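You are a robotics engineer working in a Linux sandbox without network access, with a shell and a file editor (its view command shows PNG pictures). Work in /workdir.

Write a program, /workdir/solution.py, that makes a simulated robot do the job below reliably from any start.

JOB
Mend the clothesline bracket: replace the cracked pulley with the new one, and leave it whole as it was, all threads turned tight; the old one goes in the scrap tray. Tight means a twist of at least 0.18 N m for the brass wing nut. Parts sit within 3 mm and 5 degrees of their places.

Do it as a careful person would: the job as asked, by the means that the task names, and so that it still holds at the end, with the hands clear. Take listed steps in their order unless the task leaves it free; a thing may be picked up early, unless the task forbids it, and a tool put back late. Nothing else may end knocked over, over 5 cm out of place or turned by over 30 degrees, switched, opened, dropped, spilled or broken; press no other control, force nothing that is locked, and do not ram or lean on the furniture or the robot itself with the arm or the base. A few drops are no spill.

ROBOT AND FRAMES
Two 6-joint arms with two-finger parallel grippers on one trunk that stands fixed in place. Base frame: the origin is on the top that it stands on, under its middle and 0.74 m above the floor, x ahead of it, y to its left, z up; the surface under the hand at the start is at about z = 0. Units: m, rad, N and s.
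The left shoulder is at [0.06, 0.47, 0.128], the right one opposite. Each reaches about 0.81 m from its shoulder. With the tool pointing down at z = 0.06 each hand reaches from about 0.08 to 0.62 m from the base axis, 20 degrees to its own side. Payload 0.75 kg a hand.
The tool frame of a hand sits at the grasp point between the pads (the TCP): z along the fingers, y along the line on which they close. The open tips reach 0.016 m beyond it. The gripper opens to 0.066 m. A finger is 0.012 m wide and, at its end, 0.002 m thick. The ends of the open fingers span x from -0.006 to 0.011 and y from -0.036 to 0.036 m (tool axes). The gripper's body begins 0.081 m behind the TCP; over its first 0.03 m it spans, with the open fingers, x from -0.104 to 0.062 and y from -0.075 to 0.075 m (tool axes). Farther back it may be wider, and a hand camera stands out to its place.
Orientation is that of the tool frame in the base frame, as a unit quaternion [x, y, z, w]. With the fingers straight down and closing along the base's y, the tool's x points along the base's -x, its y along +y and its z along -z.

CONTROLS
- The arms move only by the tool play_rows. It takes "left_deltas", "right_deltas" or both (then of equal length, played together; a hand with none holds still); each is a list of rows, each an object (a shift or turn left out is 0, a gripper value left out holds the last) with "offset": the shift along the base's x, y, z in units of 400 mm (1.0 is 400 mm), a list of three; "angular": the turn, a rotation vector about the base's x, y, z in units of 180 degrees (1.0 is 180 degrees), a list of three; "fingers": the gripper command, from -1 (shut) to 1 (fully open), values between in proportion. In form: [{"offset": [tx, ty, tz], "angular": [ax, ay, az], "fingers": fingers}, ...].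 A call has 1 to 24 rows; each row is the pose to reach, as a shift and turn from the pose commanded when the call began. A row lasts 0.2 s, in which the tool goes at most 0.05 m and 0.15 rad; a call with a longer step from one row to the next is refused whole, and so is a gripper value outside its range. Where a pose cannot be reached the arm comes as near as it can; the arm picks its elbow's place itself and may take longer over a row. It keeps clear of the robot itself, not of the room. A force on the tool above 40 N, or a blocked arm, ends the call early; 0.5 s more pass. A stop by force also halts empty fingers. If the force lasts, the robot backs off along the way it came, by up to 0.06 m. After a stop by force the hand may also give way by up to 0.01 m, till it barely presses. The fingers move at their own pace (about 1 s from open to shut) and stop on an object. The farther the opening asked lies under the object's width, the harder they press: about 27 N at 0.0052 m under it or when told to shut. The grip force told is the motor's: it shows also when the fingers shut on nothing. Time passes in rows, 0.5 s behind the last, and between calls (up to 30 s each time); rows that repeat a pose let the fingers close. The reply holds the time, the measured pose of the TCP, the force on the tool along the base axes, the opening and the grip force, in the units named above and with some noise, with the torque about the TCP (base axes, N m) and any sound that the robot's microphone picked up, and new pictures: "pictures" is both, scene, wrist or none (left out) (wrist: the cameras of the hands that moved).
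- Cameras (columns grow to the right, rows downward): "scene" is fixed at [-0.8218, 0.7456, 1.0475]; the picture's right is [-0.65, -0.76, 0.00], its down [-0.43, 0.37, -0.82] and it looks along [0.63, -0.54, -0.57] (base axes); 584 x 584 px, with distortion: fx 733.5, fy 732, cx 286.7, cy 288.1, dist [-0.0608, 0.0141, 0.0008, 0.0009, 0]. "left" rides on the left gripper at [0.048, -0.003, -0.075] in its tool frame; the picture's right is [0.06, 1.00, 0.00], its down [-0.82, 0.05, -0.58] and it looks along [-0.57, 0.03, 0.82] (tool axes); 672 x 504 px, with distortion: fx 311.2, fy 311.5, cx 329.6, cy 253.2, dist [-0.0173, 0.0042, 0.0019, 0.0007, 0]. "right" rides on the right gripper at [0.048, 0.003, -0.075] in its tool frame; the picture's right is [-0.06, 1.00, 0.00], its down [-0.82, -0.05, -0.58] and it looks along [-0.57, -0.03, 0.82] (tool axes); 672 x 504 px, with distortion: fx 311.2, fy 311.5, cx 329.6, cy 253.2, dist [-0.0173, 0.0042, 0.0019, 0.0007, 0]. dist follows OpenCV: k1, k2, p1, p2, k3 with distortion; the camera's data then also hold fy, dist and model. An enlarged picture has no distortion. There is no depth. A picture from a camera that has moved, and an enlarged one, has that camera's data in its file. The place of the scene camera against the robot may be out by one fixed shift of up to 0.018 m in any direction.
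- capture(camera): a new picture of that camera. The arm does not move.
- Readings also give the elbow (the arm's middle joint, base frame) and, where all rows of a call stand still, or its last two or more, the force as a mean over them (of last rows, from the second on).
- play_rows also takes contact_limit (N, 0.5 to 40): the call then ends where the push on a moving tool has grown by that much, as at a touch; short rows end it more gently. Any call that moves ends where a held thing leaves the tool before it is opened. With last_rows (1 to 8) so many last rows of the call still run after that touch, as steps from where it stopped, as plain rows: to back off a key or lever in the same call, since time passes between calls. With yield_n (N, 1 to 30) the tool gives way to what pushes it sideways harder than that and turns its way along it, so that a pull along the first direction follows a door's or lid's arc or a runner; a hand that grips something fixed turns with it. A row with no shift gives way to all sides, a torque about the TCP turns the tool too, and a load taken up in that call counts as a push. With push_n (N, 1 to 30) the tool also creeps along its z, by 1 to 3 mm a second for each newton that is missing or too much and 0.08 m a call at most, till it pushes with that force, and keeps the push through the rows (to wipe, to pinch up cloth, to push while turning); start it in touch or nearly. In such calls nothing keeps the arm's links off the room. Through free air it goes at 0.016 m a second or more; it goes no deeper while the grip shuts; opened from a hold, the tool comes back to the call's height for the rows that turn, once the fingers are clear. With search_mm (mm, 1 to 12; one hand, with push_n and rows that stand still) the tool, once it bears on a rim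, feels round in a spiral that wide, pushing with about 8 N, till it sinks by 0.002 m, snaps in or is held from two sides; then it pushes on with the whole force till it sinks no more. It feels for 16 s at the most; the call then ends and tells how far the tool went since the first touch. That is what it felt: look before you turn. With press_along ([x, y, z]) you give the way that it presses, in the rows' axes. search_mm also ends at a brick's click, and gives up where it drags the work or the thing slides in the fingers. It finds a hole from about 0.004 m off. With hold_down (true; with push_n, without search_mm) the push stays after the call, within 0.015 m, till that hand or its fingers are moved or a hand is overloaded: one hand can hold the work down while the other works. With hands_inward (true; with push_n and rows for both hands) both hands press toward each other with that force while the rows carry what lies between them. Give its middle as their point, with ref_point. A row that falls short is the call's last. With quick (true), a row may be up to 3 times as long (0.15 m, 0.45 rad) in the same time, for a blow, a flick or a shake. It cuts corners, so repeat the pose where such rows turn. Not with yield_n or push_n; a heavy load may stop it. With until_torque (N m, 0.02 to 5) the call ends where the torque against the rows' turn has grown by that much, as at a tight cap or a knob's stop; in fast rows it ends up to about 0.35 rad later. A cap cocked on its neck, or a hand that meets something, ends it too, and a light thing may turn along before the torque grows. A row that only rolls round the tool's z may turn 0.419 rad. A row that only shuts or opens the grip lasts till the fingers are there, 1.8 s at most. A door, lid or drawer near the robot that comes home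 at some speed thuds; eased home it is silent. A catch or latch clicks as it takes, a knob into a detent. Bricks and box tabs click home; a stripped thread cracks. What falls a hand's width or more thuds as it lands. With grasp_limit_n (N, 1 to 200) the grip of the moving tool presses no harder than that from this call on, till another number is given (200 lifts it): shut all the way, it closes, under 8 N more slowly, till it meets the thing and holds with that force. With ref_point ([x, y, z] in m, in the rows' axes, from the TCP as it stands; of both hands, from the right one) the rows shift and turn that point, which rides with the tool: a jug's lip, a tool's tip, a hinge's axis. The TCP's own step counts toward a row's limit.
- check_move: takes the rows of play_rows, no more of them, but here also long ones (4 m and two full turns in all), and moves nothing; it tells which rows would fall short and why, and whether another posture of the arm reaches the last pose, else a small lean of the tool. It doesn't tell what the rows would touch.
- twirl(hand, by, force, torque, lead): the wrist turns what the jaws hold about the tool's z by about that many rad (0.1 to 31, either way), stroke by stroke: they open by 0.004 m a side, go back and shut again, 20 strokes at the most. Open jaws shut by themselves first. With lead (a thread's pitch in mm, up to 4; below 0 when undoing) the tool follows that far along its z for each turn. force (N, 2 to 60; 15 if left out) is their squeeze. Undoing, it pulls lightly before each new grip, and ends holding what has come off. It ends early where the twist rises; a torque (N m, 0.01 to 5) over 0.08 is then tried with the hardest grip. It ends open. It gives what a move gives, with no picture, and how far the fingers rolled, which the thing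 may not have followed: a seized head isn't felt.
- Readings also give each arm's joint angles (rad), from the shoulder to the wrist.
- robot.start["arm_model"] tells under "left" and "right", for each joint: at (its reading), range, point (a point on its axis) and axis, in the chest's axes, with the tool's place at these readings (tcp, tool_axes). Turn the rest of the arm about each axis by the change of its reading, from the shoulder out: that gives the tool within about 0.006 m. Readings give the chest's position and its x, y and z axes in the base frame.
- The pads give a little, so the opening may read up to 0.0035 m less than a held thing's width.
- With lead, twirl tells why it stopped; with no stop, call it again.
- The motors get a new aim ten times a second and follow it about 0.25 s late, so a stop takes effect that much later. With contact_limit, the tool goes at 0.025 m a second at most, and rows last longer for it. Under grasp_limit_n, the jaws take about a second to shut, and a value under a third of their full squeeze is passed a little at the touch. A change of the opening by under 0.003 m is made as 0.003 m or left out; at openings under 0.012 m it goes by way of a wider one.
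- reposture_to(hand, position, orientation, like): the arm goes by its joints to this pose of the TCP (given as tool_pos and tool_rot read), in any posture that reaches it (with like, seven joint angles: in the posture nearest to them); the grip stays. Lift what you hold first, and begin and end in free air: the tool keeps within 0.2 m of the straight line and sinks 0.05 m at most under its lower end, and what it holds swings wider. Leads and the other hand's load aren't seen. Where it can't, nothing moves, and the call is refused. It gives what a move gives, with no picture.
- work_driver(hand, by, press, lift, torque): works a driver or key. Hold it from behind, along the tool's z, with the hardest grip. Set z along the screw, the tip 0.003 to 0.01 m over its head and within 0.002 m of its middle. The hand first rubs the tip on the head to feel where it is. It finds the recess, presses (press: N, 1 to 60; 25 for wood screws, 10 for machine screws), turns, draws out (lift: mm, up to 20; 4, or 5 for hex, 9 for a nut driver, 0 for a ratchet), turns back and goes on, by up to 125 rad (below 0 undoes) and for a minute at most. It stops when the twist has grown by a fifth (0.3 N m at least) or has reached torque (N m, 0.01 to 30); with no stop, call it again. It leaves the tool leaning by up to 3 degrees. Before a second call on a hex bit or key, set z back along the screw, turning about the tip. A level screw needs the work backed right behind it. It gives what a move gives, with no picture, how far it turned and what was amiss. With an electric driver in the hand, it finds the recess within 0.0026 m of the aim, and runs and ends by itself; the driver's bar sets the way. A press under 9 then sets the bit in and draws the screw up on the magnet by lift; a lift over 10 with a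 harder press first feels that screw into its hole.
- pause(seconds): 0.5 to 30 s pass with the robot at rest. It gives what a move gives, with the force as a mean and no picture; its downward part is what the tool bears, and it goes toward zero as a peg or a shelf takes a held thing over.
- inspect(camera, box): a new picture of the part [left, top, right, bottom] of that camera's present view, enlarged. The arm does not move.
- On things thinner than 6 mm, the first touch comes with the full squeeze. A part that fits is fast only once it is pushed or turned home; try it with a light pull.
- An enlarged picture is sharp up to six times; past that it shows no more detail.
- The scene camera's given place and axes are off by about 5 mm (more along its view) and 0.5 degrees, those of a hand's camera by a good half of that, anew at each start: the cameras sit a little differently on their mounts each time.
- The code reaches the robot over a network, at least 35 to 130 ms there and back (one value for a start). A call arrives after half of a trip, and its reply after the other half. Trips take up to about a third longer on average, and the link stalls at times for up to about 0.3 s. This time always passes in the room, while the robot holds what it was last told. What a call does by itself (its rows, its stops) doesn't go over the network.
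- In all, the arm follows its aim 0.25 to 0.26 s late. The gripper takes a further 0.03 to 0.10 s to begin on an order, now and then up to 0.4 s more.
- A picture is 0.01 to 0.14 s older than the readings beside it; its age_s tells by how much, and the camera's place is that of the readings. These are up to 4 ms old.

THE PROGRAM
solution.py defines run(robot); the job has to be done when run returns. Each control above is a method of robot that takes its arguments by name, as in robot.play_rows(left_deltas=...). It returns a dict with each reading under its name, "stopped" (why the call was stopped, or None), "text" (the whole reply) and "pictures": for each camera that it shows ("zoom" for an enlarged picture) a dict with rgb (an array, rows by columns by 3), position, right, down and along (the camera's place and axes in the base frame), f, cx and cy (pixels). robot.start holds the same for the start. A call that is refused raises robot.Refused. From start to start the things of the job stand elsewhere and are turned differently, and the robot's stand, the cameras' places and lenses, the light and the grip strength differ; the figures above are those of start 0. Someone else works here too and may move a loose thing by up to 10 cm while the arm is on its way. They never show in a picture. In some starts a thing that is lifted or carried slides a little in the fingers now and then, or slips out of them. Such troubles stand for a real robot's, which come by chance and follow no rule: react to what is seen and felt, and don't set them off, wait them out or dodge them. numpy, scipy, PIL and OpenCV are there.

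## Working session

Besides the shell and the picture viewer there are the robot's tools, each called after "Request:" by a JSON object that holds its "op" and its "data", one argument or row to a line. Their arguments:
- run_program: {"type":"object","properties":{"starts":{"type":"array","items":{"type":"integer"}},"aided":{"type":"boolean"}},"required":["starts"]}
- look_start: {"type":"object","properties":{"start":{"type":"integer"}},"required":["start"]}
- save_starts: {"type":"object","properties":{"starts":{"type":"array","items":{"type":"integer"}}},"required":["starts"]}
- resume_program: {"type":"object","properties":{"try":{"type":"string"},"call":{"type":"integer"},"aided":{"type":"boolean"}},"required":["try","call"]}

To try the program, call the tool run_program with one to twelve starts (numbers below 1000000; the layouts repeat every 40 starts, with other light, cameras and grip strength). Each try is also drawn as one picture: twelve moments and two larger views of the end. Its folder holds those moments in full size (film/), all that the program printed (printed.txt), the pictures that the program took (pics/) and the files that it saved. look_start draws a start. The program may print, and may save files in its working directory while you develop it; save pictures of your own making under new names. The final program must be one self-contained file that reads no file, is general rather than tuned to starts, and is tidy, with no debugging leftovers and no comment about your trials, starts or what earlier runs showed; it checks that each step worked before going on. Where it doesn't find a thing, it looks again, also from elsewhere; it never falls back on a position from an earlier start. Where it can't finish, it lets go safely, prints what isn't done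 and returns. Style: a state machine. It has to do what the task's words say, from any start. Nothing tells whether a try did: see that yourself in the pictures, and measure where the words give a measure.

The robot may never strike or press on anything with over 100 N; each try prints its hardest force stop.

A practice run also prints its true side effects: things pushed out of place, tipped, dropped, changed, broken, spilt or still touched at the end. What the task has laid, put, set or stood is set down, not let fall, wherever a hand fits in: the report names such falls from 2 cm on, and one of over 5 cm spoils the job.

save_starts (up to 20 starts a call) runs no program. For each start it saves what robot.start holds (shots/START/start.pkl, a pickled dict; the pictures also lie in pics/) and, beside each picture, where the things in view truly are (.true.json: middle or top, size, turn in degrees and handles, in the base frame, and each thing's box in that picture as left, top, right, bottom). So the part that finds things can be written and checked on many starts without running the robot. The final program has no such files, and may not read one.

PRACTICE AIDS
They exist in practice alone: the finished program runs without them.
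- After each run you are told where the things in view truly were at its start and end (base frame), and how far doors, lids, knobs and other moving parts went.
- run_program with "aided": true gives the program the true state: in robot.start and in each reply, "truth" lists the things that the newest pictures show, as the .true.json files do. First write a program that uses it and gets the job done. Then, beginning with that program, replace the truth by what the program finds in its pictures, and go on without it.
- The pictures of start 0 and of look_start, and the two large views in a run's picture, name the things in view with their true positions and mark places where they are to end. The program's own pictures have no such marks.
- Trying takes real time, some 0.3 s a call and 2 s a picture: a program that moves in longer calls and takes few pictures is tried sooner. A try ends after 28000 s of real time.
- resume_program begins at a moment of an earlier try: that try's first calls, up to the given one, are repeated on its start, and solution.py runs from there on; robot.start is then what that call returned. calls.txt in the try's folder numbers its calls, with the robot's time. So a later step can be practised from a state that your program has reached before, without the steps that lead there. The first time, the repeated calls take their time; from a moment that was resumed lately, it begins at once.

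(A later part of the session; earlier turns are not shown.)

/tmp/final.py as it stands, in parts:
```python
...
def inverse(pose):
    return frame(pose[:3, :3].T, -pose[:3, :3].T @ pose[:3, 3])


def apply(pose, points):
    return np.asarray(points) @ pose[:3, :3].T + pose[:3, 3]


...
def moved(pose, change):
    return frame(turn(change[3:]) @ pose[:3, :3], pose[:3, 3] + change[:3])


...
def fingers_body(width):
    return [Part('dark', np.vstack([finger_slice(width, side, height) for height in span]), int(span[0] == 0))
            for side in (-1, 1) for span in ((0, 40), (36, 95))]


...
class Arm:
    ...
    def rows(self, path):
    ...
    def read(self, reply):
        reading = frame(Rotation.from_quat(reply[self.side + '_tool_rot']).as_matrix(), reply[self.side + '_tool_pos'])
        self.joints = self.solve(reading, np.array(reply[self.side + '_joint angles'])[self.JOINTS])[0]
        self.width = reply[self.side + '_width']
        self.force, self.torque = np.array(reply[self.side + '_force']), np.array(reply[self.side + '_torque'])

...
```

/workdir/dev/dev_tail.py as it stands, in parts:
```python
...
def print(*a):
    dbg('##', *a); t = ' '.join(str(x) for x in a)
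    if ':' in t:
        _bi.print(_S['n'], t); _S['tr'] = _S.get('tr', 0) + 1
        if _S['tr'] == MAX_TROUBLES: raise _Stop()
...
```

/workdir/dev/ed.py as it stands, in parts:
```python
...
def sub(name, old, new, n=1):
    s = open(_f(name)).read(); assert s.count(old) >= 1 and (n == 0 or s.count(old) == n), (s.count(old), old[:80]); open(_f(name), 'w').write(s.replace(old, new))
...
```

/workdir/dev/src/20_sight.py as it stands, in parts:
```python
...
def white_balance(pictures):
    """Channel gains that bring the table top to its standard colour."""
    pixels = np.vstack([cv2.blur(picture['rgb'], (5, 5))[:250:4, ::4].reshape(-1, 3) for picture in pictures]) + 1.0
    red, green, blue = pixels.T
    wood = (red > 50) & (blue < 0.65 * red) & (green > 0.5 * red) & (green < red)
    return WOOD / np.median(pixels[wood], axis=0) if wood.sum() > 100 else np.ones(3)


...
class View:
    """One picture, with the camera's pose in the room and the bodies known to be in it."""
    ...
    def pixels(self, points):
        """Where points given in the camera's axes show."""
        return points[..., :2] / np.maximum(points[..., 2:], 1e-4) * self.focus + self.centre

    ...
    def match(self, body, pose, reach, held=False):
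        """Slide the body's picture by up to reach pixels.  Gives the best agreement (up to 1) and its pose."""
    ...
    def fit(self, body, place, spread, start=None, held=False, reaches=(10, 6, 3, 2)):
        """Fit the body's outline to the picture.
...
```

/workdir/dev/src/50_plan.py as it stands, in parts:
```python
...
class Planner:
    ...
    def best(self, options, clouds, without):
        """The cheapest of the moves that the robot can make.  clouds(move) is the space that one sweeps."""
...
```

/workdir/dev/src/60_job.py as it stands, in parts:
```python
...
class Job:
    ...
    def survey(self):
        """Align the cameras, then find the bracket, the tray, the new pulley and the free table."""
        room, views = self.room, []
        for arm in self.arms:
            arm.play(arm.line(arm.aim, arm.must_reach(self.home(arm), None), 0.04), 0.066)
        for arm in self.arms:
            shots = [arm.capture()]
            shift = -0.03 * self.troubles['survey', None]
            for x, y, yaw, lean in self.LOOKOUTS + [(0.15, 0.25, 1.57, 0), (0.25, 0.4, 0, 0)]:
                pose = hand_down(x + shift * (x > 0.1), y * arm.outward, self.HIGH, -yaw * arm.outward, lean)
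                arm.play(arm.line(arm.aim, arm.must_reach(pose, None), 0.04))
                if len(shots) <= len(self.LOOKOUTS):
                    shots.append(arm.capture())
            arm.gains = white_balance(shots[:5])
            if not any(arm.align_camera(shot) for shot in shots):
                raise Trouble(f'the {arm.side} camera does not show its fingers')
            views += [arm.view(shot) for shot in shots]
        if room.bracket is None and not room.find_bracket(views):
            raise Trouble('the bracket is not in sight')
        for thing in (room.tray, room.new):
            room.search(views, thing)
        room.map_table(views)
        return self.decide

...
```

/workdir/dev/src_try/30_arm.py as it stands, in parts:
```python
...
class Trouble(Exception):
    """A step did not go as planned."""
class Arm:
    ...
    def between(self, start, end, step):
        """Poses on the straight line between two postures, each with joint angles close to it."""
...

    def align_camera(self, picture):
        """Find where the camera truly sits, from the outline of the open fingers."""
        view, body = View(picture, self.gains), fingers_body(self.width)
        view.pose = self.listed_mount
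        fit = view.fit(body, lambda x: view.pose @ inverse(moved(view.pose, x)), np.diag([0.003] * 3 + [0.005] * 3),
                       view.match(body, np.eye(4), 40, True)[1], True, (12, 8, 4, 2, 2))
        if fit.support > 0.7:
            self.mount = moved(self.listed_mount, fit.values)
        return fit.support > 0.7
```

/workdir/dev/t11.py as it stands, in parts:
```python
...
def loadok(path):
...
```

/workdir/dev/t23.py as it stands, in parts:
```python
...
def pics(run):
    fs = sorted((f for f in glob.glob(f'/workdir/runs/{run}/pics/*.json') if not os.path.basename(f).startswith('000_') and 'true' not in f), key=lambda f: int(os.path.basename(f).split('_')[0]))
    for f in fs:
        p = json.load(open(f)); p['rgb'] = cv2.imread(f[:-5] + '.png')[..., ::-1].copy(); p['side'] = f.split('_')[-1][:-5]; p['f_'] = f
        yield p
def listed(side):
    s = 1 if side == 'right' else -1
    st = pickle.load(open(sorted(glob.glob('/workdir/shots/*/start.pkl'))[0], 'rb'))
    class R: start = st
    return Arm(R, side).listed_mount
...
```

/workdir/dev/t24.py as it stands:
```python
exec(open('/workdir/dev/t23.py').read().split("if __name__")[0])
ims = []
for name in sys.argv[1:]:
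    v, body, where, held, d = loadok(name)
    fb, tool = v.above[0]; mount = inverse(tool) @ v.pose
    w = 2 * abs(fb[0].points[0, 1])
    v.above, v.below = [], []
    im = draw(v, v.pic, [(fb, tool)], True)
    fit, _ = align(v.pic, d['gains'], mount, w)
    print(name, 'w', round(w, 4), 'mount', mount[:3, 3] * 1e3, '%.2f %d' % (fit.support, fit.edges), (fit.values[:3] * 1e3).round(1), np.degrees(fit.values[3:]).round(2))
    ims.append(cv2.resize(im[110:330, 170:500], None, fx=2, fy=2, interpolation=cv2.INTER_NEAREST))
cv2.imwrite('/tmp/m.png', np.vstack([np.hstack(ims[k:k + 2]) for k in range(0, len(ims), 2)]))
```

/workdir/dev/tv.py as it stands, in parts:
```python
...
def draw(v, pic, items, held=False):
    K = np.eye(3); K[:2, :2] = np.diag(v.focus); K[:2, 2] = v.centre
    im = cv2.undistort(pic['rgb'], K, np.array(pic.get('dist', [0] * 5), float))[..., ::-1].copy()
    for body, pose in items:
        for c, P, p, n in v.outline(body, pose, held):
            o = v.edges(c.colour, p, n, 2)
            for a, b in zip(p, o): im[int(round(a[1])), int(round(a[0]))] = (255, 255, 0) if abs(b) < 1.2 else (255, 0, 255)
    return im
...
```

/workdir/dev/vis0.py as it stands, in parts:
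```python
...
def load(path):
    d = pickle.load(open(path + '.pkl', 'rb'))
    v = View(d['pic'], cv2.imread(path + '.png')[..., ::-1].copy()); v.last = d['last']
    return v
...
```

View /tmp/m.png

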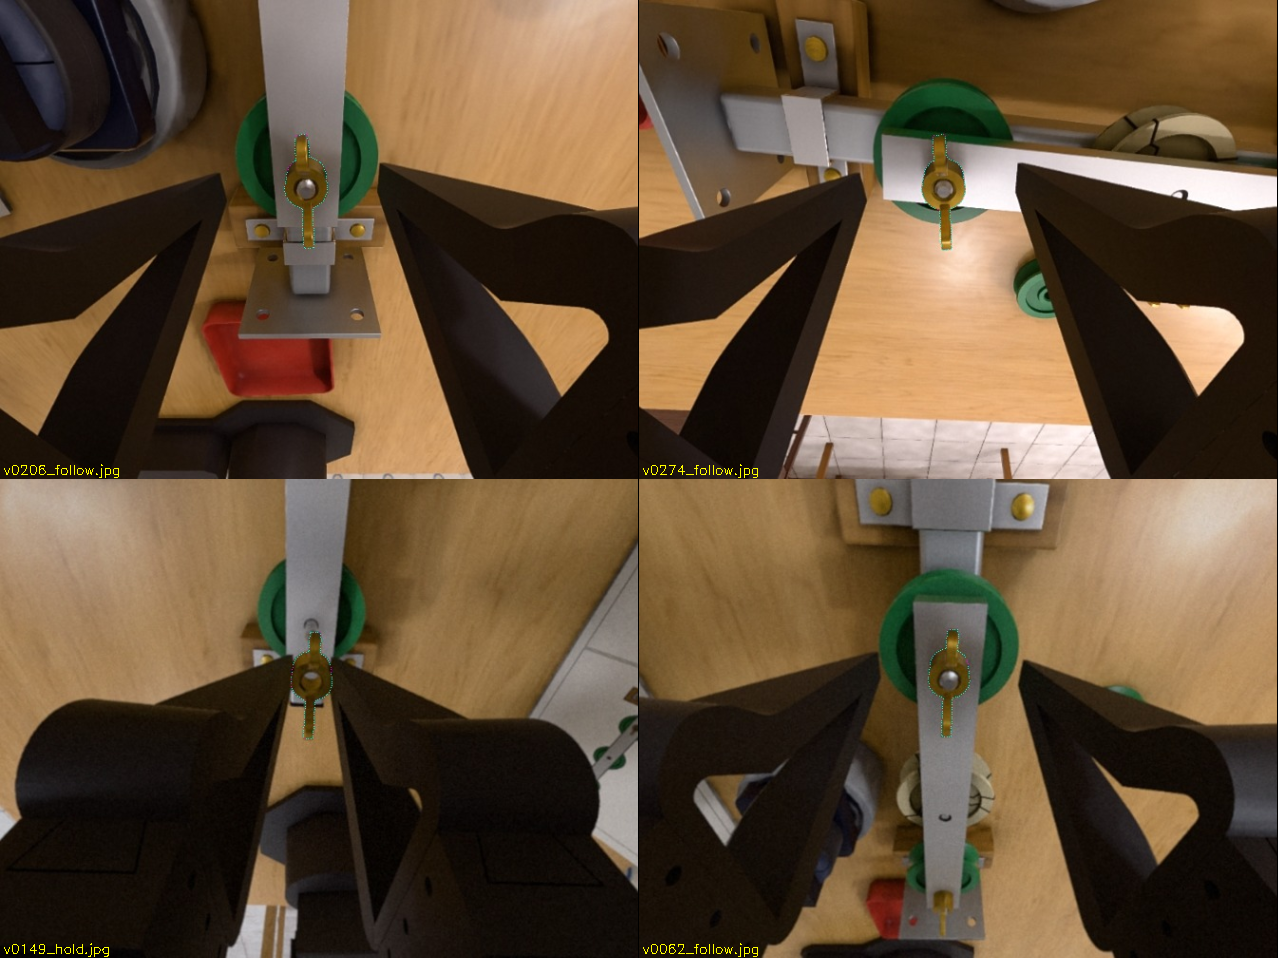

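```bash
cd /workdir/dev; sed -i '1s/.*/exec(open("\/workdir\/dev\/t23.py").read().rsplit("if __name__", 1)[0])/' t24.py; python3 t24.py 043_start306/v0206_follow 043_start306/v0375_hold 043_start306/v0380_hold 043_start306/v0149_hold
```

```text
043_start306/v0206_follow w 0.0503 mount [ 44.1735   5.1824 -78.4777] 0.97 164 [-1.6  1.8  5.4] [ 0.   -0.06  0.48]
043_start306/v0375_hold w 0.0021 mount [ 44.1735   5.1824 -78.4777] 0.58 77 [0.1 1.4 1. ] [-0.22 -0.01  0.12]
043_start306/v0380_hold w 0.0021 mount [ 44.1735   5.1824 -78.4777] 0.81 105 [0.1 1.4 0.8] [-0.26  0.    0.15]
043_start306/v0149_hold w 0.0133 mount [ 48.6295  -2.3578 -79.8799] 0.83 107 [ 0.5 -0.  -1.5] [ 0.03  0.06 -0.09]
```

View /tmp/m.png

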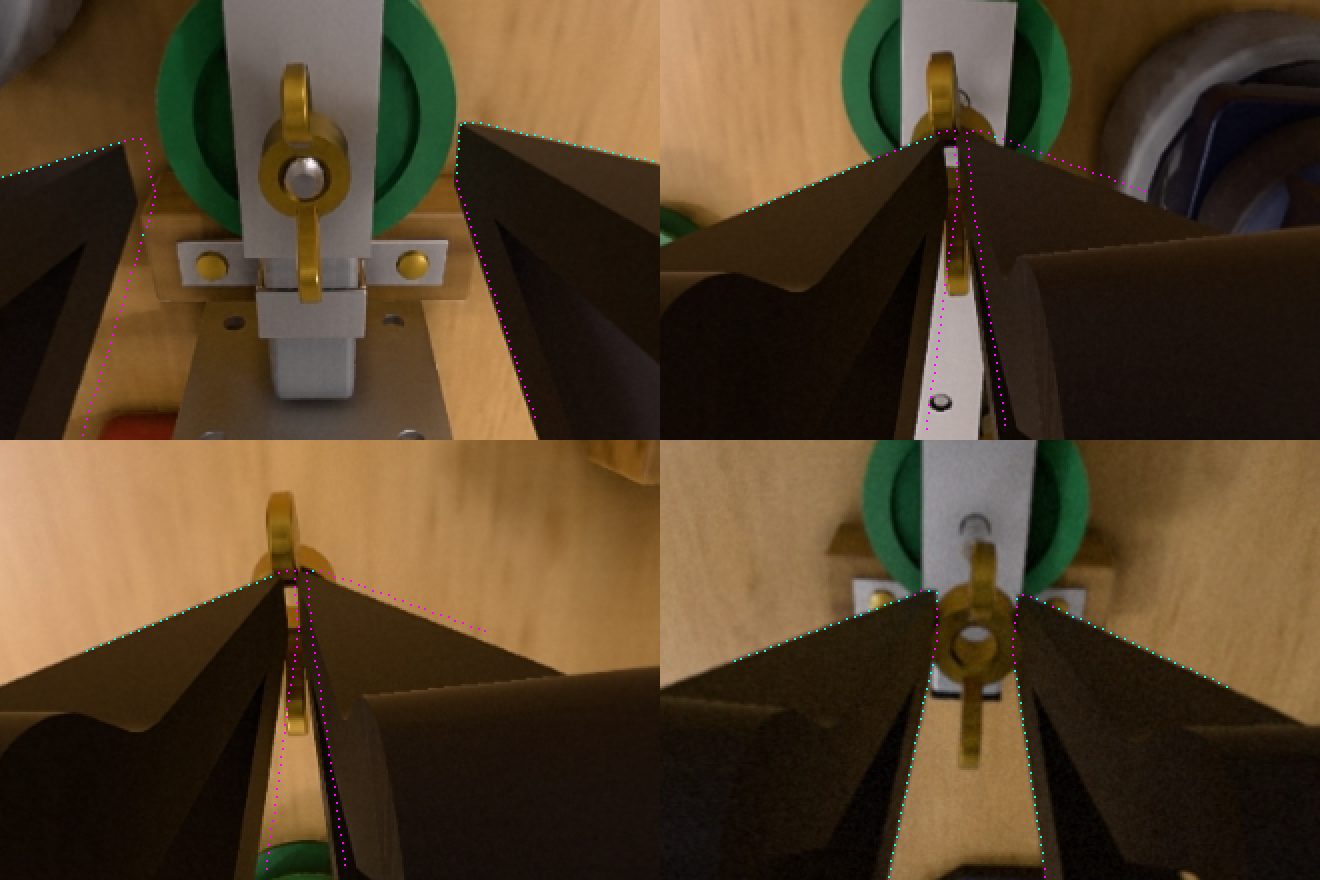

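```bash
cd /workdir/dev; cat > t25.py <<'E'
exec(open("/workdir/dev/t23.py").read().rsplit("if __name__", 1)[0])
from multiprocessing import Pool
cv2.setNumThreads(1)
M = {s: listed(s) for s in ('left', 'right')}
def one(run):
    P = list(itertools.islice(pics(run), 16)); out = []
    for side in M:
        S = [p for p in P if p['side'] == side][:8]
        if len(S) < 8: continue
        g = white_balance(S[:5]); rows = []
        for p in S:
            view, body = View(p, g), fingers_body(0.066); view.pose = M[side]
            start = view.match(body, np.eye(4), 40, True)[1]
            row = []
            for reaches in ((12, 8, 4, 2, 2), (28, 20, 12, 8, 4, 2, 2)):
                f = view.fit(body, lambda x: view.pose @ inverse(moved(view.pose, x)), np.diag([0.003] * 3 + [0.005] * 3), start, True, reaches)
                row.append(np.r_[f.support, f.edges, f.values])
            rows.append(row)
        out.append((run, side, np.array(rows)))
    return out
runs = [r for r in sorted(os.listdir('/workdir/runs')) if r[:3] >= '026' and os.path.isdir(f'/workdir/runs/{r}/pics')]
with Pool() as p: res = sum(p.map(one, runs, 1), [])
pickle.dump(res, open('/tmp/cam.pkl', 'wb'))
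E
timeout 570 python3 t25.py; python3 - <<'E'
import pickle, numpy as np
np.set_printoptions(precision=2, suppress=True, linewidth=200)
res=pickle.load(open('/tmp/cam.pkl','rb')); print(len(res))
B=[]; bad=[0,0]; sup_wrong=[[],[]]
for run,side,r in res:
    a=r.reshape(-1,8); b=a[np.argmax(a[:,0]*a[:,1])]; B.append(b)
    for k in (0,1):
        e=np.linalg.norm(r[:,k,2:5]-b[2:5],axis=1)*1e3; bad[k]+=(e>1).sum(); sup_wrong[k]+=list(r[e>1,k,0])
    old=next((x for x in r[:,0] if x[0]>0.7),None); new=r[np.argmax(r[:,1,0]),1]
    eo=np.inf if old is None else np.linalg.norm(old[2:5]-b[2:5])*1e3; en=np.linalg.norm(new[2:5]-b[2:5])*1e3
    if eo>0.7 or en>0.7 or new[0]<0.9: print(run,side,'old err %.1f new err %.1f'%(eo,en),b[:2],b[2:5]*1e3,new[0])
B=np.array(B); print('std',B[:,2:5].std(0)*1e3,'mean',B[:,2:5].mean(0)*1e3,'max',abs(B[:,2:5]).max(0)*1e3,np.degrees(B[:,5:].std(0)), 'min edges', B[:,1].min())
print('wrong shots',bad,[np.sort(s)[-8:] for s in sup_wrong])
E
```

```text
278
std [2.49 1.73 3.03] mean [-1.09  0.03 -1.  ] max [7.03 4.41 8.12] [0.18 0.18 0.18] min edges 147.0
wrong shots [np.int64(72), np.int64(39)] [array([0.73, 0.73, 0.74, 0.75, 0.76, 0.78, 0.82, 0.85]), array([0.75, 0.75, 0.76, 0.76, 0.76, 0.77, 0.8 , 0.81])]
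```

```bash
cd /workdir/dev; python3 - <<'E'
import sys; sys.path.insert(0,'/workdir/dev')
from ed import *
between('30_arm', '    def align_camera', None, '''    def align_camera(self, pictures):
        """Find where the camera truly sits, from the picture that shows the outline of the open fingers best."""
        body, mount, fits = fingers_body(self.width), self.listed_mount, []
        for picture in pictures:
            view = View(picture, self.gains)
            view.pose = mount
            fits.append(view.fit(body, lambda x: mount @ inverse(moved(mount, x)), np.diag([0.003] * 3 + [0.005] * 3),
                                 view.match(body, np.eye(4), 40, True)[1], True, (28, 20, 12, 8, 4, 2, 2)))
        fit = max(fits, key=lambda fit: fit.support ** 3 * fit.edges)
        if fit.support < 0.8:
            raise Trouble(f'the {self.side} camera does not show its fingers')
        self.mount = moved(mount, fit.values)


''')
sub('60_job', '''            if not any(arm.align_camera(shot) for shot in shots):
                raise Trouble(f'the {arm.side} camera does not show its fingers')
''', '''            arm.align_camera(shots)
''')
E
tail -5 src/30_arm.py | cat -A | cut -c1-60; cd ../runs/043_start305; grep '##' dbg.txt; awk -v a=0 -v b=75 '$1>=a && $1<=b' dbg.txt | cut -c1-200 | head -70
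```

```text
        if fit.support < 0.8:$
            raise Trouble(f'the {self.side} camera does not 
        self.mount = moved(mount, fit.values)$
$
$
  36   44.3 ## unscrew wing nut
  40   57.4 ## unscrew: the wing nut is not where it was
  40   57.4 ## find wing nut
  48   76.4 ## lay_aside wing nut
  60   98.3 ## lay_aside wing nut
  73  111.5 ## lay_aside wing nut
  86  123.6 ## lay_aside wing nut
  99  135.3 ## lay_aside wing nut
 112  147.2 ## lay_aside wing nut
 125  159.0 ## lay_aside wing nut
 138  171.1 ## lay_aside wing nut
 151  183.1 ## lay_aside wing nut
 164  195.1 ## lay_aside wing nut
 177  207.1 ## lay_aside wing nut
 190  219.1 ## lay_aside wing nut
 201  228.4 ## lay_aside wing nut
 214  240.4 ## lay_aside wing nut
 225  249.7 ## lay_aside wing nut
 238  261.8 ## lay_aside wing nut
 251  273.9 ## lay_aside wing nut
 264  285.9 ## lay_aside wing nut
 275  295.4 ## lay_aside wing nut
 288  307.9 ## lay_aside wing nut
 299  317.4 ## lay_aside wing nut
 312  329.3 ## lay_aside wing nut
 323  338.5 ## lay_aside wing nut
 336  350.5 ## lay_aside wing nut
 347  360.4 ## lay_aside wing nut
 360  372.9 ## lay_aside wing nut
 373  385.3 ## lay_aside wing nut
 386  397.8 ## lay_aside wing nut
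 397  408.0 ## lay_aside wing nut
 410  420.7 ## lay_aside wing nut
 421  430.8 ## lay_aside wing nut
 434  442.7 ## lay_aside wing nut
 445  452.0 ## lay_aside wing nut
 458  464.5 ## lay_aside wing nut
 469  474.1 ## lay_aside wing nut
 482  486.7 ## lay_aside wing nut
 495  499.2 ## lay_aside wing nut
 508  511.8 ## lay_aside wing nut
 519  521.2 ## lay_aside wing nut
 532  533.6 ## lay_aside wing nut
 543  543.4 ## lay_aside wing nut
 556  555.8 ## lay_aside wing nut
 569  567.9 ## lay_aside wing nut
 582  580.3 ## lay_aside wing nut
 593  590.2 ## lay_aside wing nut
 606  602.9 ## lay_aside wing nut
 617  613.1 ## lay_aside wing nut
 630  625.9 ## lay_aside wing nut
 643  639.0 ## lay_aside wing nut
 656  651.9 ## lay_aside wing nut
 667  661.9 ## lay_aside wing nut
 680  674.7 ## lay_aside wing nut
 693  687.6 ## lay_aside wing nut
 706  700.0 ## lay_aside wing nut
 717  710.3 ## lay_aside wing nut
 734  745.6 ## unscrew wing nut
 865 1026.8 ## unscrew wing nut
1004 1328.7 ## lay_aside keeper bar
1034 1383.3 ## scrap cracked pulley
1084 1468.2 ## mount new pulley
1138 1540.1 ## mount keeper bar
1172 1614.4 ## mount wing nut
1212 1677.8 ## mount wing nut
1218 1682.1 ## mount wing nut
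1266 1760.5 ## tighten wing nut
1385 2047.3 ## tighten wing nut
1511 2341.8 ## inspect 
1539 2365.8 ## Done: the bracket is mended.
  36   44.3    align left False ['0.00/0'] [0.0, 0.0, 0.0] [0.0, 0.0, 0.0]
  36   44.3    align left False ['0.00/0'] [0.0, 0.0, 0.0] [0.0, 0.0, 0.0]
  36   44.3    align left False ['0.00/0'] [0.0, 0.0, 0.0] [0.0, 0.0, 0.0]
  36   44.3    align left True ['1.00/55'] [0.4, 13.4, 9.6] [1.0, 0.6, 0.2]
  36   44.3    align left True ['0.97/93'] [-1.4, 4.4, -1.1] [-0.0, -0.1, -0.1]
  36   44.3    align left True ['0.92/107'] [1.5, -0.0, -0.4] [0.1, -0.1, 0.3]
  36   44.3    align left False ['1.00/20', '1.00/20'] [0.0, 0.0, 0.0] [0.0, 0.0, 0.0]
  36   44.3    align left False ['0.00/0'] [0.0, 0.0, 0.0] [0.0, 0.0, 0.0]
  36   44.3    align right False ['0.00/0'] [0.0, 0.0, 0.0] [0.0, 0.0, 0.0]
  36   44.3    align right False ['0.00/0'] [0.0, 0.0, 0.0] [0.0, 0.0, 0.0]
  36   44.3    align right False ['0.00/0'] [0.0, 0.0, 0.0] [0.0, 0.0, 0.0]
  36   44.3    align right True ['0.91/126'] [-1.9, 10.5, -0.9] [-4.1, 0.6, -0.7]
  36   44.3    align right True ['0.91/207'] [2.0, -3.3, -1.8] [0.6, 1.0, 0.1]
  36   44.3    align right True ['0.91/198'] [-0.4, -0.3, 0.2] [0.1, 0.7, -0.0]
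  36   44.3    align right True ['0.88/95'] [-0.7, -2.8, 0.4] [0.2, -0.3, 0.0]
  36   44.3    align right False ['0.00/0'] [0.0, 0.0, 0.0] [0.0, 0.0, 0.0]
  36   44.3   search scrap tray True table 0.86/38 [181.9, 148.3, -2.0] y94 t0.0 
  36   44.3   search new pulley True table 0.97/73 [-78.4, -121.9, 0.0] y1 t0.0 
  36   44.3 ## unscrew wing nut
  37   44.3  plan strokes right 2.71 [150.3, -248.4, 108.0] y180 t0.0 [0. 0. 1.] 0.4s
  38   44.3   route right [[252, -408, 298], [150, -248, 183], [150, -248, 183]] 0.3s
  40   57.4    align right True ['0.94/325'] [2.4, 0.1, 1.7] [-0.1, 0.4, -0.4]
  40   57.4   follow wing nut False ['0.00/0', '0.49/26', '0.49/26', '0.00/0', '0.00/0'] [148.2, -249.8, 88.0] y90 t0.0 d [0.0, 0.0, 0.0] tool [1.9, -0.5, 99.2] 
  40   57.4 ## unscrew: the wing nut is not where it was
  40   57.4 ## find wing nut
  42   57.4   route right [[150, -247, 185], [148, -250, 200], [148, -250, 200]] 0.2s
  44   59.5    align right True ['0.94/317'] [0.4, 0.3, -0.0] [0.1, 0.0, -0.0]
  44   59.5   search wing nut True astray 0.81/43 [147.5, -249.3, 100.1] y73 t-14.5 
  46   59.5   route right [[148, -249, 200], [147, -249, 200], [147, -249, 200]] 0.2s
  48   76.4    align right True ['0.94/322'] [0.2, 0.0, -0.1] [-0.0, -0.0, 0.0]
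  48   76.4   search wing nut True astray 0.07/4 [146.3, -249.2, 104.9] y57 t-10.1 
  48   76.4 ## lay_aside wing nut
  55   76.4  plan transfer right 21.06 [156.9, -254.4, 100.6] y147 t-41.8 [0. 0. 1.] 0.4s
  55   76.4  plan rake none 0.0s
  56   76.4   route right [[147, -249, 270], [157, -254, 270], [157, -254, 176]] 0.5s
  60   98.3    align right True ['0.93/302'] [0.1, -3.9, 2.5] [-0.4, -0.5, -0.8]
  60   98.3   follow wing nut True ['0.97/65', '0.91/31'] [150.4, -249.3, 106.0] y90 t-12.6 d [4.1, -0.0, 1.0] tool [-40.5, -1.8, 65.2] 
  60   98.3 ## lay_aside wing nut
  67   98.3  plan transfer right 20.77 [137.8, -248.4, 101.7] y-0 t-41.8 [0. 0. 1.] 0.3s
  67   98.3  plan rake none 0.0s
  68   98.3   route right [[162, -253, 270], [138, -248, 270], [138, -248, 177]] 1.1s
  73  111.5    align right True ['0.93/186'] [-3.1, -0.6, -3.3] [-0.6, 2.3, 0.8]
  73  111.5   follow wing nut True ['0.90/60', '0.82/55'] [148.4, -249.3, 107.0] y90 t-12.6 d [-2.0, 0.0, 1.0] tool [-37.6, -7.6, 59.0] 
  73  111.5 ## lay_aside wing nut
```

```bash
cd /workdir/runs/043_start305; awk -v a=706 -v b=760 '$1>=a && $1<=b' dbg.txt | cut -c1-200 | grep -v "route\|plan"; grep "follow wing nut" dbg.txt | awk '$1>760' | head -8 | cut -c1-150; cd /workdir/dev; cat > t26.py <<'E'
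exec(open("/workdir/dev/t23.py").read().rsplit("if __name__", 1)[0])
ims = []
for name in sys.argv[1:]:
    v, body, where, held, d = loadok(name)
    c = v.pixels(apply(inverse(v.pose) @ where, [0, 0, 0.008])).round().astype(int)
    im = draw(v, v.pic, [(body, where)], held); print(d['gains'])
    crop = lambda im: cv2.resize(np.ascontiguousarray(im[max(c[1] - 45, 0):max(c[1] - 45, 0) + 90, c[0] - 45:c[0] + 45]), None, fx=4, fy=4, interpolation=cv2.INTER_NEAREST)
    ims.append(np.hstack([crop(im), crop(np.clip(v.rgb[..., ::-1], 0, 255).astype(np.uint8)), crop(np.dstack([v.shows['brass'].astype(np.uint8) * 255] * 3))]))
cv2.imwrite('/tmp/m.png', np.vstack(ims))
E
python3 t26.py 043_start305/v0040_follow_FAIL 043_start305/v0044_search 043_start305/v0060_follow
```

```text
 706  700.0    align right True ['0.98/214'] [2.9, -2.9, 2.8] [-0.0, -1.2, -0.9]
 706  700.0   follow wing nut True ['0.92/59', '0.92/59'] [149.4, -246.2, 104.5] y90 t-12.9 d [2.9, 0.5, -1.6] tool [-43.4, -3.7, 67.8] 
 706  700.0 ## lay_aside wing nut
 717  710.3    align right True ['0.95/188'] [-0.3, -0.7, -0.9] [-0.8, 0.7, 0.7]
 717  710.3   follow wing nut True ['0.94/63', '0.91/62'] [146.9, -246.5, 102.9] y89 t-12.6 d [-2.4, -0.3, -1.6] tool [-41.8, -6.0, 61.1] 
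 717  710.3 ## lay_aside wing nut
 730  723.3    align right True ['0.99/225'] [2.3, -1.6, 2.7] [-0.0, -0.7, -0.8]
 730  723.3   follow wing nut True ['0.97/33', '0.13/8'] [147.8, -246.7, 97.2] y90 t-0.8 d [0.9, -0.1, -5.7] tool [-45.8, -3.0, 70.8] 
 732  731.5    settle 2 [159.2, -246.5, 119.2] y179 t125.1 [0.6, -1.2, 0.7] F [0.7, 0.9, -0.8]
 733  731.5    align right True ['0.93/212'] [-0.3, 0.9, 0.4] [-0.9, 0.2, 0.3]
 733  731.5   follow wing nut False ['0.63/32'] [147.8, -246.7, 97.2] y90 t-0.8 d [0.0, 0.0, 0.0] tool [-12.1, 1.8, 22.5] 
 733  731.5   search wing nut True seat 0.26/29 [147.0, -246.6, 86.1] y90 t0.0 
 734  745.6    shift [0.0, 0.0, 50.0] -> [-0.4, 0.5, 45.0] F [0.3, -0.3, -2.6] w 0.0502 True
 734  745.6 ## unscrew wing nut
 738  749.4    align right True ['0.95/328'] [-0.8, 1.7, -2.2] [-0.5, 0.4, 0.2]
 738  749.4   follow wing nut True ['0.85/45', '0.85/45'] [149.4, -246.5, 84.3] y90 t1.2 d [2.3, 0.2, -1.8] tool [1.4, 0.2, 97.5] 
 740  755.4    settle 1 [149.4, -248.8, 134.0] y90 t0.0 [0.7, -0.5, 0.2] F [-2.0, -0.6, -0.7]
 741  755.4    align right True ['0.95/189'] [0.5, -1.7, 0.2] [-0.2, -0.0, -0.0]
 741  755.4   follow wing nut True ['0.83/100', '0.83/99'] [147.6, -246.9, 87.3] y89 t0.3 d [-1.8, -0.4, 2.9] tool [3.1, -4.8, 47.0] 
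 744  766.5    settle 3 [147.5, -249.2, 108.0] y89 t-0.0 [0.7, -1.2, -0.4] F [-0.6, -1.5, -1.0]
 745  766.5    align right True ['0.96/215'] [-0.2, -0.6, -0.3] [0.0, 0.1, -0.1]
 745  766.5   follow wing nut True ['0.81/123', '0.81/123'] [147.7, -246.6, 88.0] y90 t0.3 d [0.1, 0.2, 0.8] tool [4.0, -1.2, 19.2] 
 746  770.5    settle 1 [147.7, -248.9, 108.0] y90 t-0.0 [0.1, 0.6, -0.1] F [0.8, 1.8, -0.4]
 747  770.5    align right True ['0.96/215'] [0.1, -0.1, -0.0] [-0.0, 0.0, -0.0]
 747  770.5   follow wing nut True ['0.85/128', '0.85/128'] [147.6, -246.8, 87.7] y90 t0.7 d [-0.1, -0.2, -0.3] tool [1.3, -0.2, 20.2] 
 749  778.2    twist 3.14 Tz -0.12 F [0.3, 3.9, -0.3] w 0.0133 j7 -0.37
 751  780.4    shift [0.0, 0.0, 28.0] -> [-0.6, -3.2, 23.4] F [0.7, -0.5, -2.5] w 0.0502 True
 753  786.3    settle 1 [147.6, -249.1, 108.0] y89 t0.0 [-0.7, 0.3, 0.4] F [-0.6, 1.6, -0.6]
 754  786.3    align right True ['0.96/215'] [-0.1, -0.1, -0.1] [0.0, -0.0, 0.0]
 754  786.3   follow wing nut True ['0.86/129', '0.86/129'] [147.7, -246.7, 88.4] y-92 t0.8 d [0.1, 0.1, 0.7] tool [2.3, 0.6, 19.8] 
 756  794.1    twist 3.16 Tz -0.14 F [-2.1, 3.7, 0.0] w 0.0133 j7 -0.37
 758  796.3    shift [0.0, 0.0, 28.0] -> [-0.8, -2.4, 22.2] F [0.1, 1.0, -2.9] w 0.0502 True
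 763  809.0   follow wing nut True ['0.98/122', '0.98/122'] [147.7, -246.6, 89.1] y86 t0.5 d [0.0, 0.1, 0.6] tool [1.5, 0.8, 20.3] 
 770  825.0   follow wing nut True ['0.99/126', '0.98/125'] [147.7, -246.5, 89.6] y-94 t0.4 d [-0.0, 0.1, 0.5] tool [2.4, -0.3, 18.8] 
 777  840.8   follow wing nut True ['0.97/123', '0.96/122'] [147.7, -246.6, 90.0] y87 t0.5 d [0.0, -0.1, 0.4] tool [1.9, 0.2, 20.0] 
 784  856.6   follow wing nut True ['0.97/124', '0.97/124'] [147.8, -246.6, 90.5] y-93 t0.5 d [0.0, 0.0, 0.5] tool [3.2, -0.0, 19.7] 
 791  872.1   follow wing nut True ['0.98/125', '0.98/125'] [147.7, -246.6, 91.1] y86 t0.6 d [-0.0, 0.1, 0.6] tool [2.4, 0.6, 19.0] 
 799  891.4   follow wing nut True ['0.98/126', '0.98/126'] [147.8, -246.5, 91.8] y-93 t0.3 d [0.0, 0.1, 0.7] tool [3.5, 0.3, 19.6] 
 806  907.6   follow wing nut True ['0.98/125', '0.98/125'] [147.8, -246.5, 92.1] y87 t0.4 d [0.1, -0.0, 0.3] tool [2.3, 0.4, 20.2] 
 817  932.2   follow wing nut True ['0.99/125', '0.99/126'] [147.7, -246.6, 92.5] y-94 t0.3 d [-0.1, -0.1, 0.4] tool [1.0, -0.1, 20.1] 
[0.8955 0.8599 0.8211]
[0.8955 0.8599 0.8211]
[0.8955 0.8599 0.8211]
```

View /tmp/m.png

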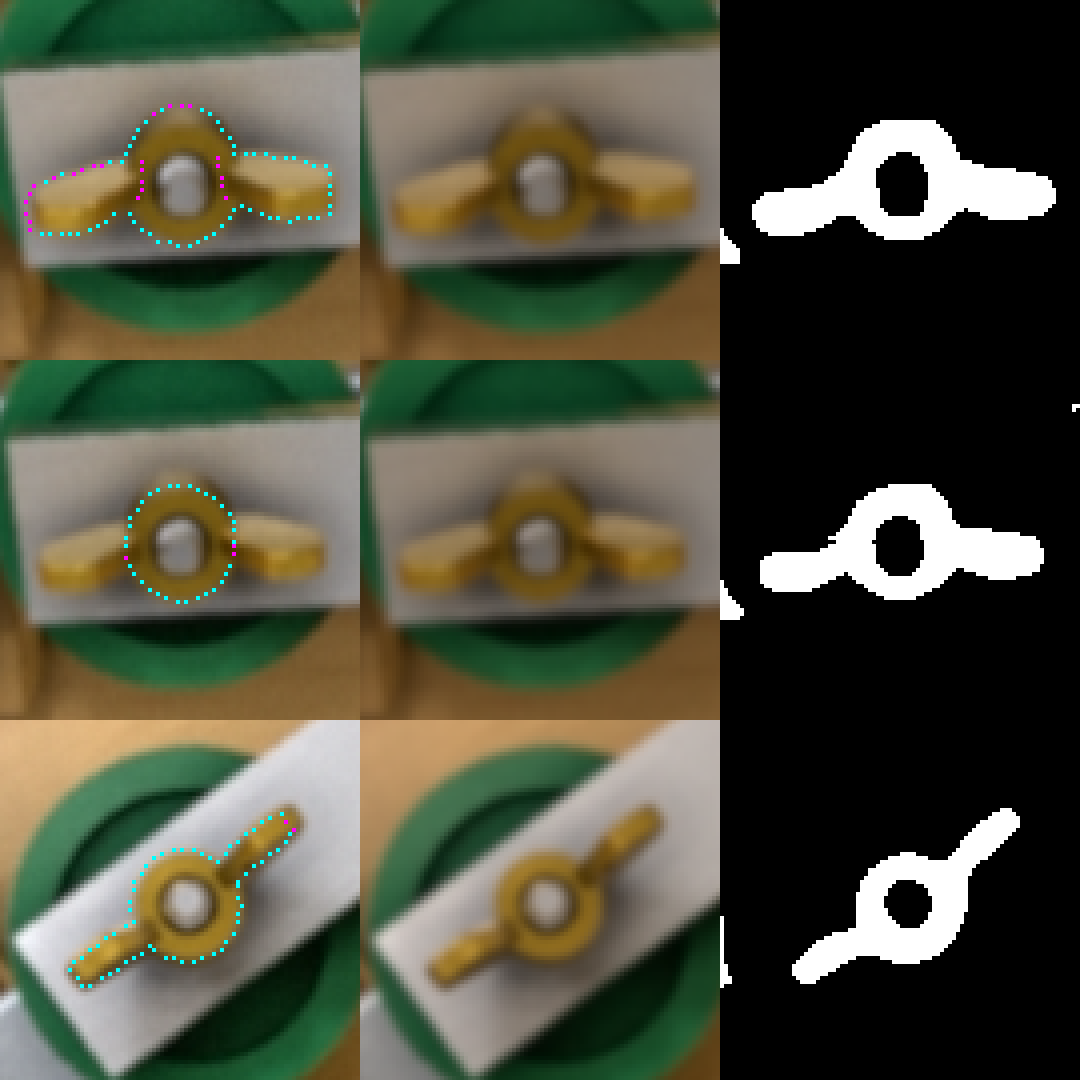

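```bash
cd /workdir/runs/043_start304; awk -v a=470 -v b=600 '$1>=a && $1<=b' dbg.txt | cut -c1-210 | grep -v "route\|align"
```

```text
 470  862.1   follow keeper bar True ['0.99/169', '0.70/144', '0.99/168', '1.00/169', '0.99/168', '0.66/144', '0.99/169'] [404.1, -408.2, 0.1] y90 t0.2 d [-1.2, 0.6, 1.4] tool [6.6, 0.9, 100.5] 
 473  874.1    settle 3 [404.2, -405.8, 36.1] y-90 t-0.2 [-0.8, -0.6, -1.0] F [1.7, -0.3, -2.1]
 474  874.1   follow keeper bar True ['1.00/235', '1.00/221', '0.71/189', '1.00/222', '0.83/180', '1.00/222', '0.61/159', '1.00/235'] [404.6, -407.2, 0.0] y90 t0.2 d [0.5, 1.0, -0.0] tool [0.7, -1.5, 35.0] 
 475  878.7    settle 1 [404.6, -404.9, 18.0] y-90 t-0.2 [-0.4, 1.1, 0.4] F [-0.3, 0.4, -0.1]
 476  878.7   follow keeper bar True ['1.00/239', '1.00/239', '0.70/201', '1.00/239', '0.82/201', '1.00/239', '1.00/239'] [404.7, -406.6, 0.2] y90 t0.2 d [0.2, 0.6, 0.2] tool [2.7, -0.5, 18.2] 
 478  883.4    play right 9 {'contact_limit': 22} [397.2, -401.3, 58.9] F [-0.7, 0.4, -5.8] Tz -0.07 w 0.0238 
 478  883.4    shift [0.0, 0.0, 50.0] -> [-2.9, -0.9, 41.7] F [-0.7, 0.4, -5.8] w 0.0238 True
 479  883.4   hold keeper bar True ['1.00/253'] [2.5, -0.1, 18.3] y-180 t-0.2 w 0.0238 at [401.0, -407.4, 42.0] y90 t1.4 
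 480  883.4  plan put right 4.22 [302.4, -3.8, 96.3] y-90 t-0.2 [0. 0. 1.] 0.0s
 483  887.0    play right 14 {} [395.6, -382.2, 142.6] F [1.2, 0.5, 0.1] Tz 0.0 w 0.0 ['heard: thud', 'stopped in row 1 (right hand): the held thing left the tool; the commanded pose is now the measured one']
 483  887.0 ## mount: the keeper bar slipped in the fingers
 485  890.2    rise in tool axes [-0.1, 1.3, -43.2] F [-0.1, -0.7, -3.9]
 485  890.2 ## find keeper bar
 489  894.4   search keeper bar True table 0.52/44 [480.6, -414.6, 0.0] y102 t0.0 
 493  899.7   search keeper bar True table 1.00/241 [479.5, -413.0, 0.0] y101 t0.0 
 493  899.7 ## mount keeper bar
 496  899.7  plan put right 4.40 [302.4, -8.7, 96.0] y90 t0.0 [0. 0. 1.] 0.1s
 497  899.7  plan put right 4.49 [302.4, -4.1, 96.0] y-90 t0.0 [0. 0. 1.] 0.1s
 497  899.7  plan transfer right 0.21 [479.9, -415.2, 18.0] y101 t0.0 [0. 0. 1.] 0.3s
 500  908.7   follow keeper bar True ['1.00/191', '0.75/153', '1.00/190', '1.00/190', '1.00/190', '0.75/152', '1.00/190'] [479.1, -413.8, -0.3] y101 t1.4 d [-0.4, -0.8, -0.3] tool [-0.8, 2.3, 93.7] 
 502  917.1    settle 2 [479.5, -415.6, 35.8] y101 t-1.4 [-0.5, 0.5, -1.7] F [4.1, -0.3, -0.5]
 503  917.1   follow keeper bar True ['1.00/236', '1.00/236', '0.76/187', '1.00/236', '1.00/236', '0.80/193', '1.00/235'] [479.9, -412.7, -0.3] y102 t1.3 d [0.7, 1.1, -0.0] tool [3.0, 1.4, 34.3] 
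 505  924.9    settle 2 [480.2, -414.5, 17.7] y102 t-1.3 [-0.0, 0.8, -0.2] F [1.8, 0.2, 0.2]
 506  924.9   follow keeper bar True ['1.00/255', '1.00/255', '0.76/202', '1.00/255', '0.77/196', '1.00/255', '0.80/208', '1.00/255'] [480.0, -412.2, -0.2] y102 t1.3 d [0.1, 0.4, 0.1] tool [1.8, -0.1, 17.7] 
 508  929.9    play right 9 {'contact_limit': 22} [472.4, -411.2, 57.2] F [-0.6, 0.3, -4.8] Tz -0.04 w 0.0238 
 508  929.9    shift [0.0, 0.0, 50.0] -> [-3.0, -0.5, 40.4] F [-0.6, 0.3, -4.8] w 0.0238 True
 509  929.9   hold keeper bar True ['1.00/255'] [3.0, -0.1, 17.7] y0 t-0.5 w 0.0238 at [475.3, -413.1, 40.4] y101 t2.1 
 510  929.9  plan put right 4.43 [302.4, -9.3, 95.7] y90 t-0.5 [0. 0. 1.] 0.1s
 514  936.9   hold keeper bar True ['1.00/249'] [3.0, -0.2, 22.7] y0 t-0.3 w 0.0238 at [307.3, -7.0, 123.2] y91 t1.7 
 514  936.9    offset [4.9, -0.7, 45.2]
 517  947.9    settle 3 [302.5, -9.3, 131.2] y90 t-0.3 [-0.6, 0.3, -3.1] F [1.4, 5.8, -1.6]
 518  947.9   hold keeper bar True ['1.00/248'] [3.0, -0.1, 22.6] y0 t-0.4 w 0.0238 at [302.3, -6.6, 105.4] y89 t0.6 
 518  947.9    offset [-0.3, -0.5, 27.4]
 521  959.0    settle 3 [302.7, -9.0, 131.1] y90 t-0.4 [-0.0, 1.1, -0.6] F [2.0, 2.4, -2.1]
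 522  959.0   hold keeper bar True ['1.00/249'] [3.0, -0.1, 22.7] y0 t-0.3 w 0.0238 at [302.4, -5.1, 107.9] y90 t0.1 
 522  959.0    offset [-0.2, 0.9, 29.9]
 525  969.8    settle 3 [302.7, -8.9, 131.2] y90 t-0.3 [0.0, -0.6, -0.2] F [5.3, 8.8, 1.1]
 526  969.8   hold keeper bar True ['1.00/249'] [3.0, -0.1, 22.7] y0 t-0.4 w 0.0238 at [303.0, -6.5, 108.4] y90 t0.1 
 526  969.8    offset [0.4, -0.4, 30.4]
 527  972.8    play right 2 {'push_n': 8, 'search_mm': 5} [297.3, -11.3, 107.5] F [1.2, 2.3, 0.3] Tz 0.07 w 0.0 ['stopped in row 2 (right hand): the held thing left the tool; the commanded pose is now the measu
 527  972.8 ## mount: the keeper bar slipped in the fingers
 529  976.0    rise in tool axes [0.4, 0.9, -49.7] F [-3.1, -7.4, -3.1]
 529  976.0 ## find keeper bar
 533  981.8   search keeper bar True seat 0.81/134 [303.1, -3.5, 82.4] y90 t0.0 
 537  990.5   search keeper bar True astray 0.75/144 [315.5, 18.2, 63.3] y89 t0.0 
 537  990.5 ## lay_aside keeper bar
 537  990.5  plan transfer none 0.0s
 537  990.5  plan rake none 0.0s
 537  990.5 ## lay_aside: no hand can get at the keeper bar
 537  990.5 ## find keeper bar
 541 1000.5   search keeper bar True seat 0.76/151 [301.9, -6.4, 78.9] y90 t0.0 
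 545 1009.1   search keeper bar True astray 0.75/152 [314.7, 17.1, 65.0] y89 t0.0 
 545 1009.1 ## lay_aside keeper bar
 545 1009.1  plan transfer none 0.0s
 545 1009.1  plan rake none 0.0s
 545 1009.1 ## lay_aside: no hand can get at the keeper bar
 545 1009.1 ## find keeper bar
 549 1019.1   search keeper bar True seat 0.75/154 [301.7, -6.8, 79.9] y90 t0.0 
 553 1027.2   search keeper bar True astray 0.74/149 [314.4, 16.0, 65.3] y90 t0.0 
 553 1027.2 ## lay_aside keeper bar
 553 1027.2  plan transfer none 0.0s
 553 1027.2  plan rake none 0.0s
 553 1027.2 ## lay_aside: no hand can get at the keeper bar
 553 1027.2 ## find keeper bar
 557 1036.6   search keeper bar True seat 0.76/151 [302.4, -6.5, 78.7] y90 t0.0 
 561 1046.2   search keeper bar True astray 0.74/149 [297.0, -5.6, 85.5] y90 t0.0 
 561 1046.2 ## lay_aside keeper bar
 563 1046.2  plan transfer right 4.33 [297.0, -7.9, 103.5] y90 t0.0 [0. 0. 1.] 0.1s
 566 1060.2   follow keeper bar True ['0.90/150', '0.77/151', '0.68/125', '0.68/143', '0.77/150'] [303.6, -10.8, 77.9] y90 t0.8 d [6.6, -5.1, -7.6] tool [-6.5, 7.1, 106.6] 
 566 1060.2 ## lay_aside keeper bar
 568 1060.2  plan transfer right 13.49 [303.8, -13.0, 95.9] y90 t-0.8 [0. 0. 1.] 0.1s
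 568 1060.2  plan rake none 0.0s
 571 1062.9   follow keeper bar True ['0.97/162', '0.72/144', '0.77/153', '0.67/123', '0.97/163'] [304.4, -6.1, 78.8] y90 t4.2 d [0.9, 4.6, 0.9] tool [4.1, 3.0, 96.4] 
 573 1071.5    settle 2 [303.2, -8.1, 114.8] y90 t-4.2 [0.3, 0.6, -0.1] F [-0.7, -0.3, -1.4]
 574 1071.5   follow keeper bar True ['0.97/207', '0.70/185', '0.60/148', '0.97/207', '0.82/186'] [304.1, -6.2, 78.1] y90 t0.9 d [-0.4, -0.1, -0.7] tool [2.0, -2.5, 36.0] 
 576 1079.6    settle 2 [303.8, -8.4, 96.1] y90 t-0.9 [-0.3, 0.5, 0.7] F [1.5, 3.0, 0.3]
 577 1079.6   follow keeper bar True ['0.97/227', '0.66/201', '0.64/158', '0.97/227', '0.67/202'] [304.0, -6.3, 77.9] y90 t0.6 d [-0.1, -0.1, -0.2] tool [2.0, 0.2, 18.8] 
 579 1084.8    play right 9 {'contact_limit': 22} [296.3, -11.5, 139.8] F [-2.8, -4.5, -5.2] Tz -0.03 w 0.0238 
 579 1084.8    shift [0.0, 0.0, 50.0] -> [-0.6, -0.7, 42.8] F [-2.8, -4.5, -5.2] w 0.0238 True
 580 1084.8   hold keeper bar True ['1.00/254'] [2.1, -0.1, 18.9] y0 t-0.6 w 0.0238 at [303.3, -7.4, 120.8] y90 t1.3 
 581 1084.8  plan put right 1.18 [143.3, -211.5, 18.9] y90 t-0.6 [0. 0. 1.] 0.2s
 586 1092.8   hold keeper bar True ['1.00/252'] [1.9, -0.2, 21.0] y0 t-0.6 w 0.0238 at [145.3, -208.0, 60.4] y90 t1.1 
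 588 1100.1    settle 2 [143.4, -211.4, 55.0] y90 t-0.6 [0.2, -1.1, 0.6] F [0.1, 0.0, -1.5]
 589 1104.0    settle 1 [143.4, -211.4, 25.0] y90 t-0.6 [-0.2, -0.9, 0.3] F [1.7, 2.1, -2.5]
 590 1105.2    shift [-0.0, -0.0, -8.0] -> [0.8, 2.8, -3.3] F [0.2, -0.8, 9.2] w 0.0238 True
 591 1106.3    play right 7 {'contact_limit': 1} [139.9, -214.9, 20.3] F [-0.2, 0.7, -0.7] Tz -0.03 w 0.0238 ['stopped in row 3 (right hand): the force on the tool changed by as much as was asked; the commanded
 591 1106.3    shift [-0.0, -0.0, -6.0] -> [0.0, -0.1, 0.0] F [-0.2, 0.7, -0.7] w 0.0238 False
 593 1109.3    rise in tool axes [-3.5, -0.3, -50.4] F [1.3, -0.4, -3.7]
 594 1109.3   follow keeper bar True ['1.00/202', '0.73/160', '1.00/202', '1.00/202', '1.00/202', '0.58/142', '1.00/202'] [143.4, -207.2, 1.3] y90 t0.3 d [-0.6, 0.0, 0.2] tool [7.4, 0.2, 70.9] 
 594 1109.3 ## mount keeper bar
 597 1109.3  plan put right 4.27 [303.8, -8.0, 96.0] y90 t0.0 [0. 0. 1.] 0.0s
 598 1109.3  plan put right 4.67 [303.8, -3.4, 96.0] y-90 t0.0 [0. 0. 1.] 0.0s
 598 1109.3  plan transfer right 0.06 [143.4, -209.4, 19.3] y90 t-0.3 [0. 0. 1.] 0.2s
```

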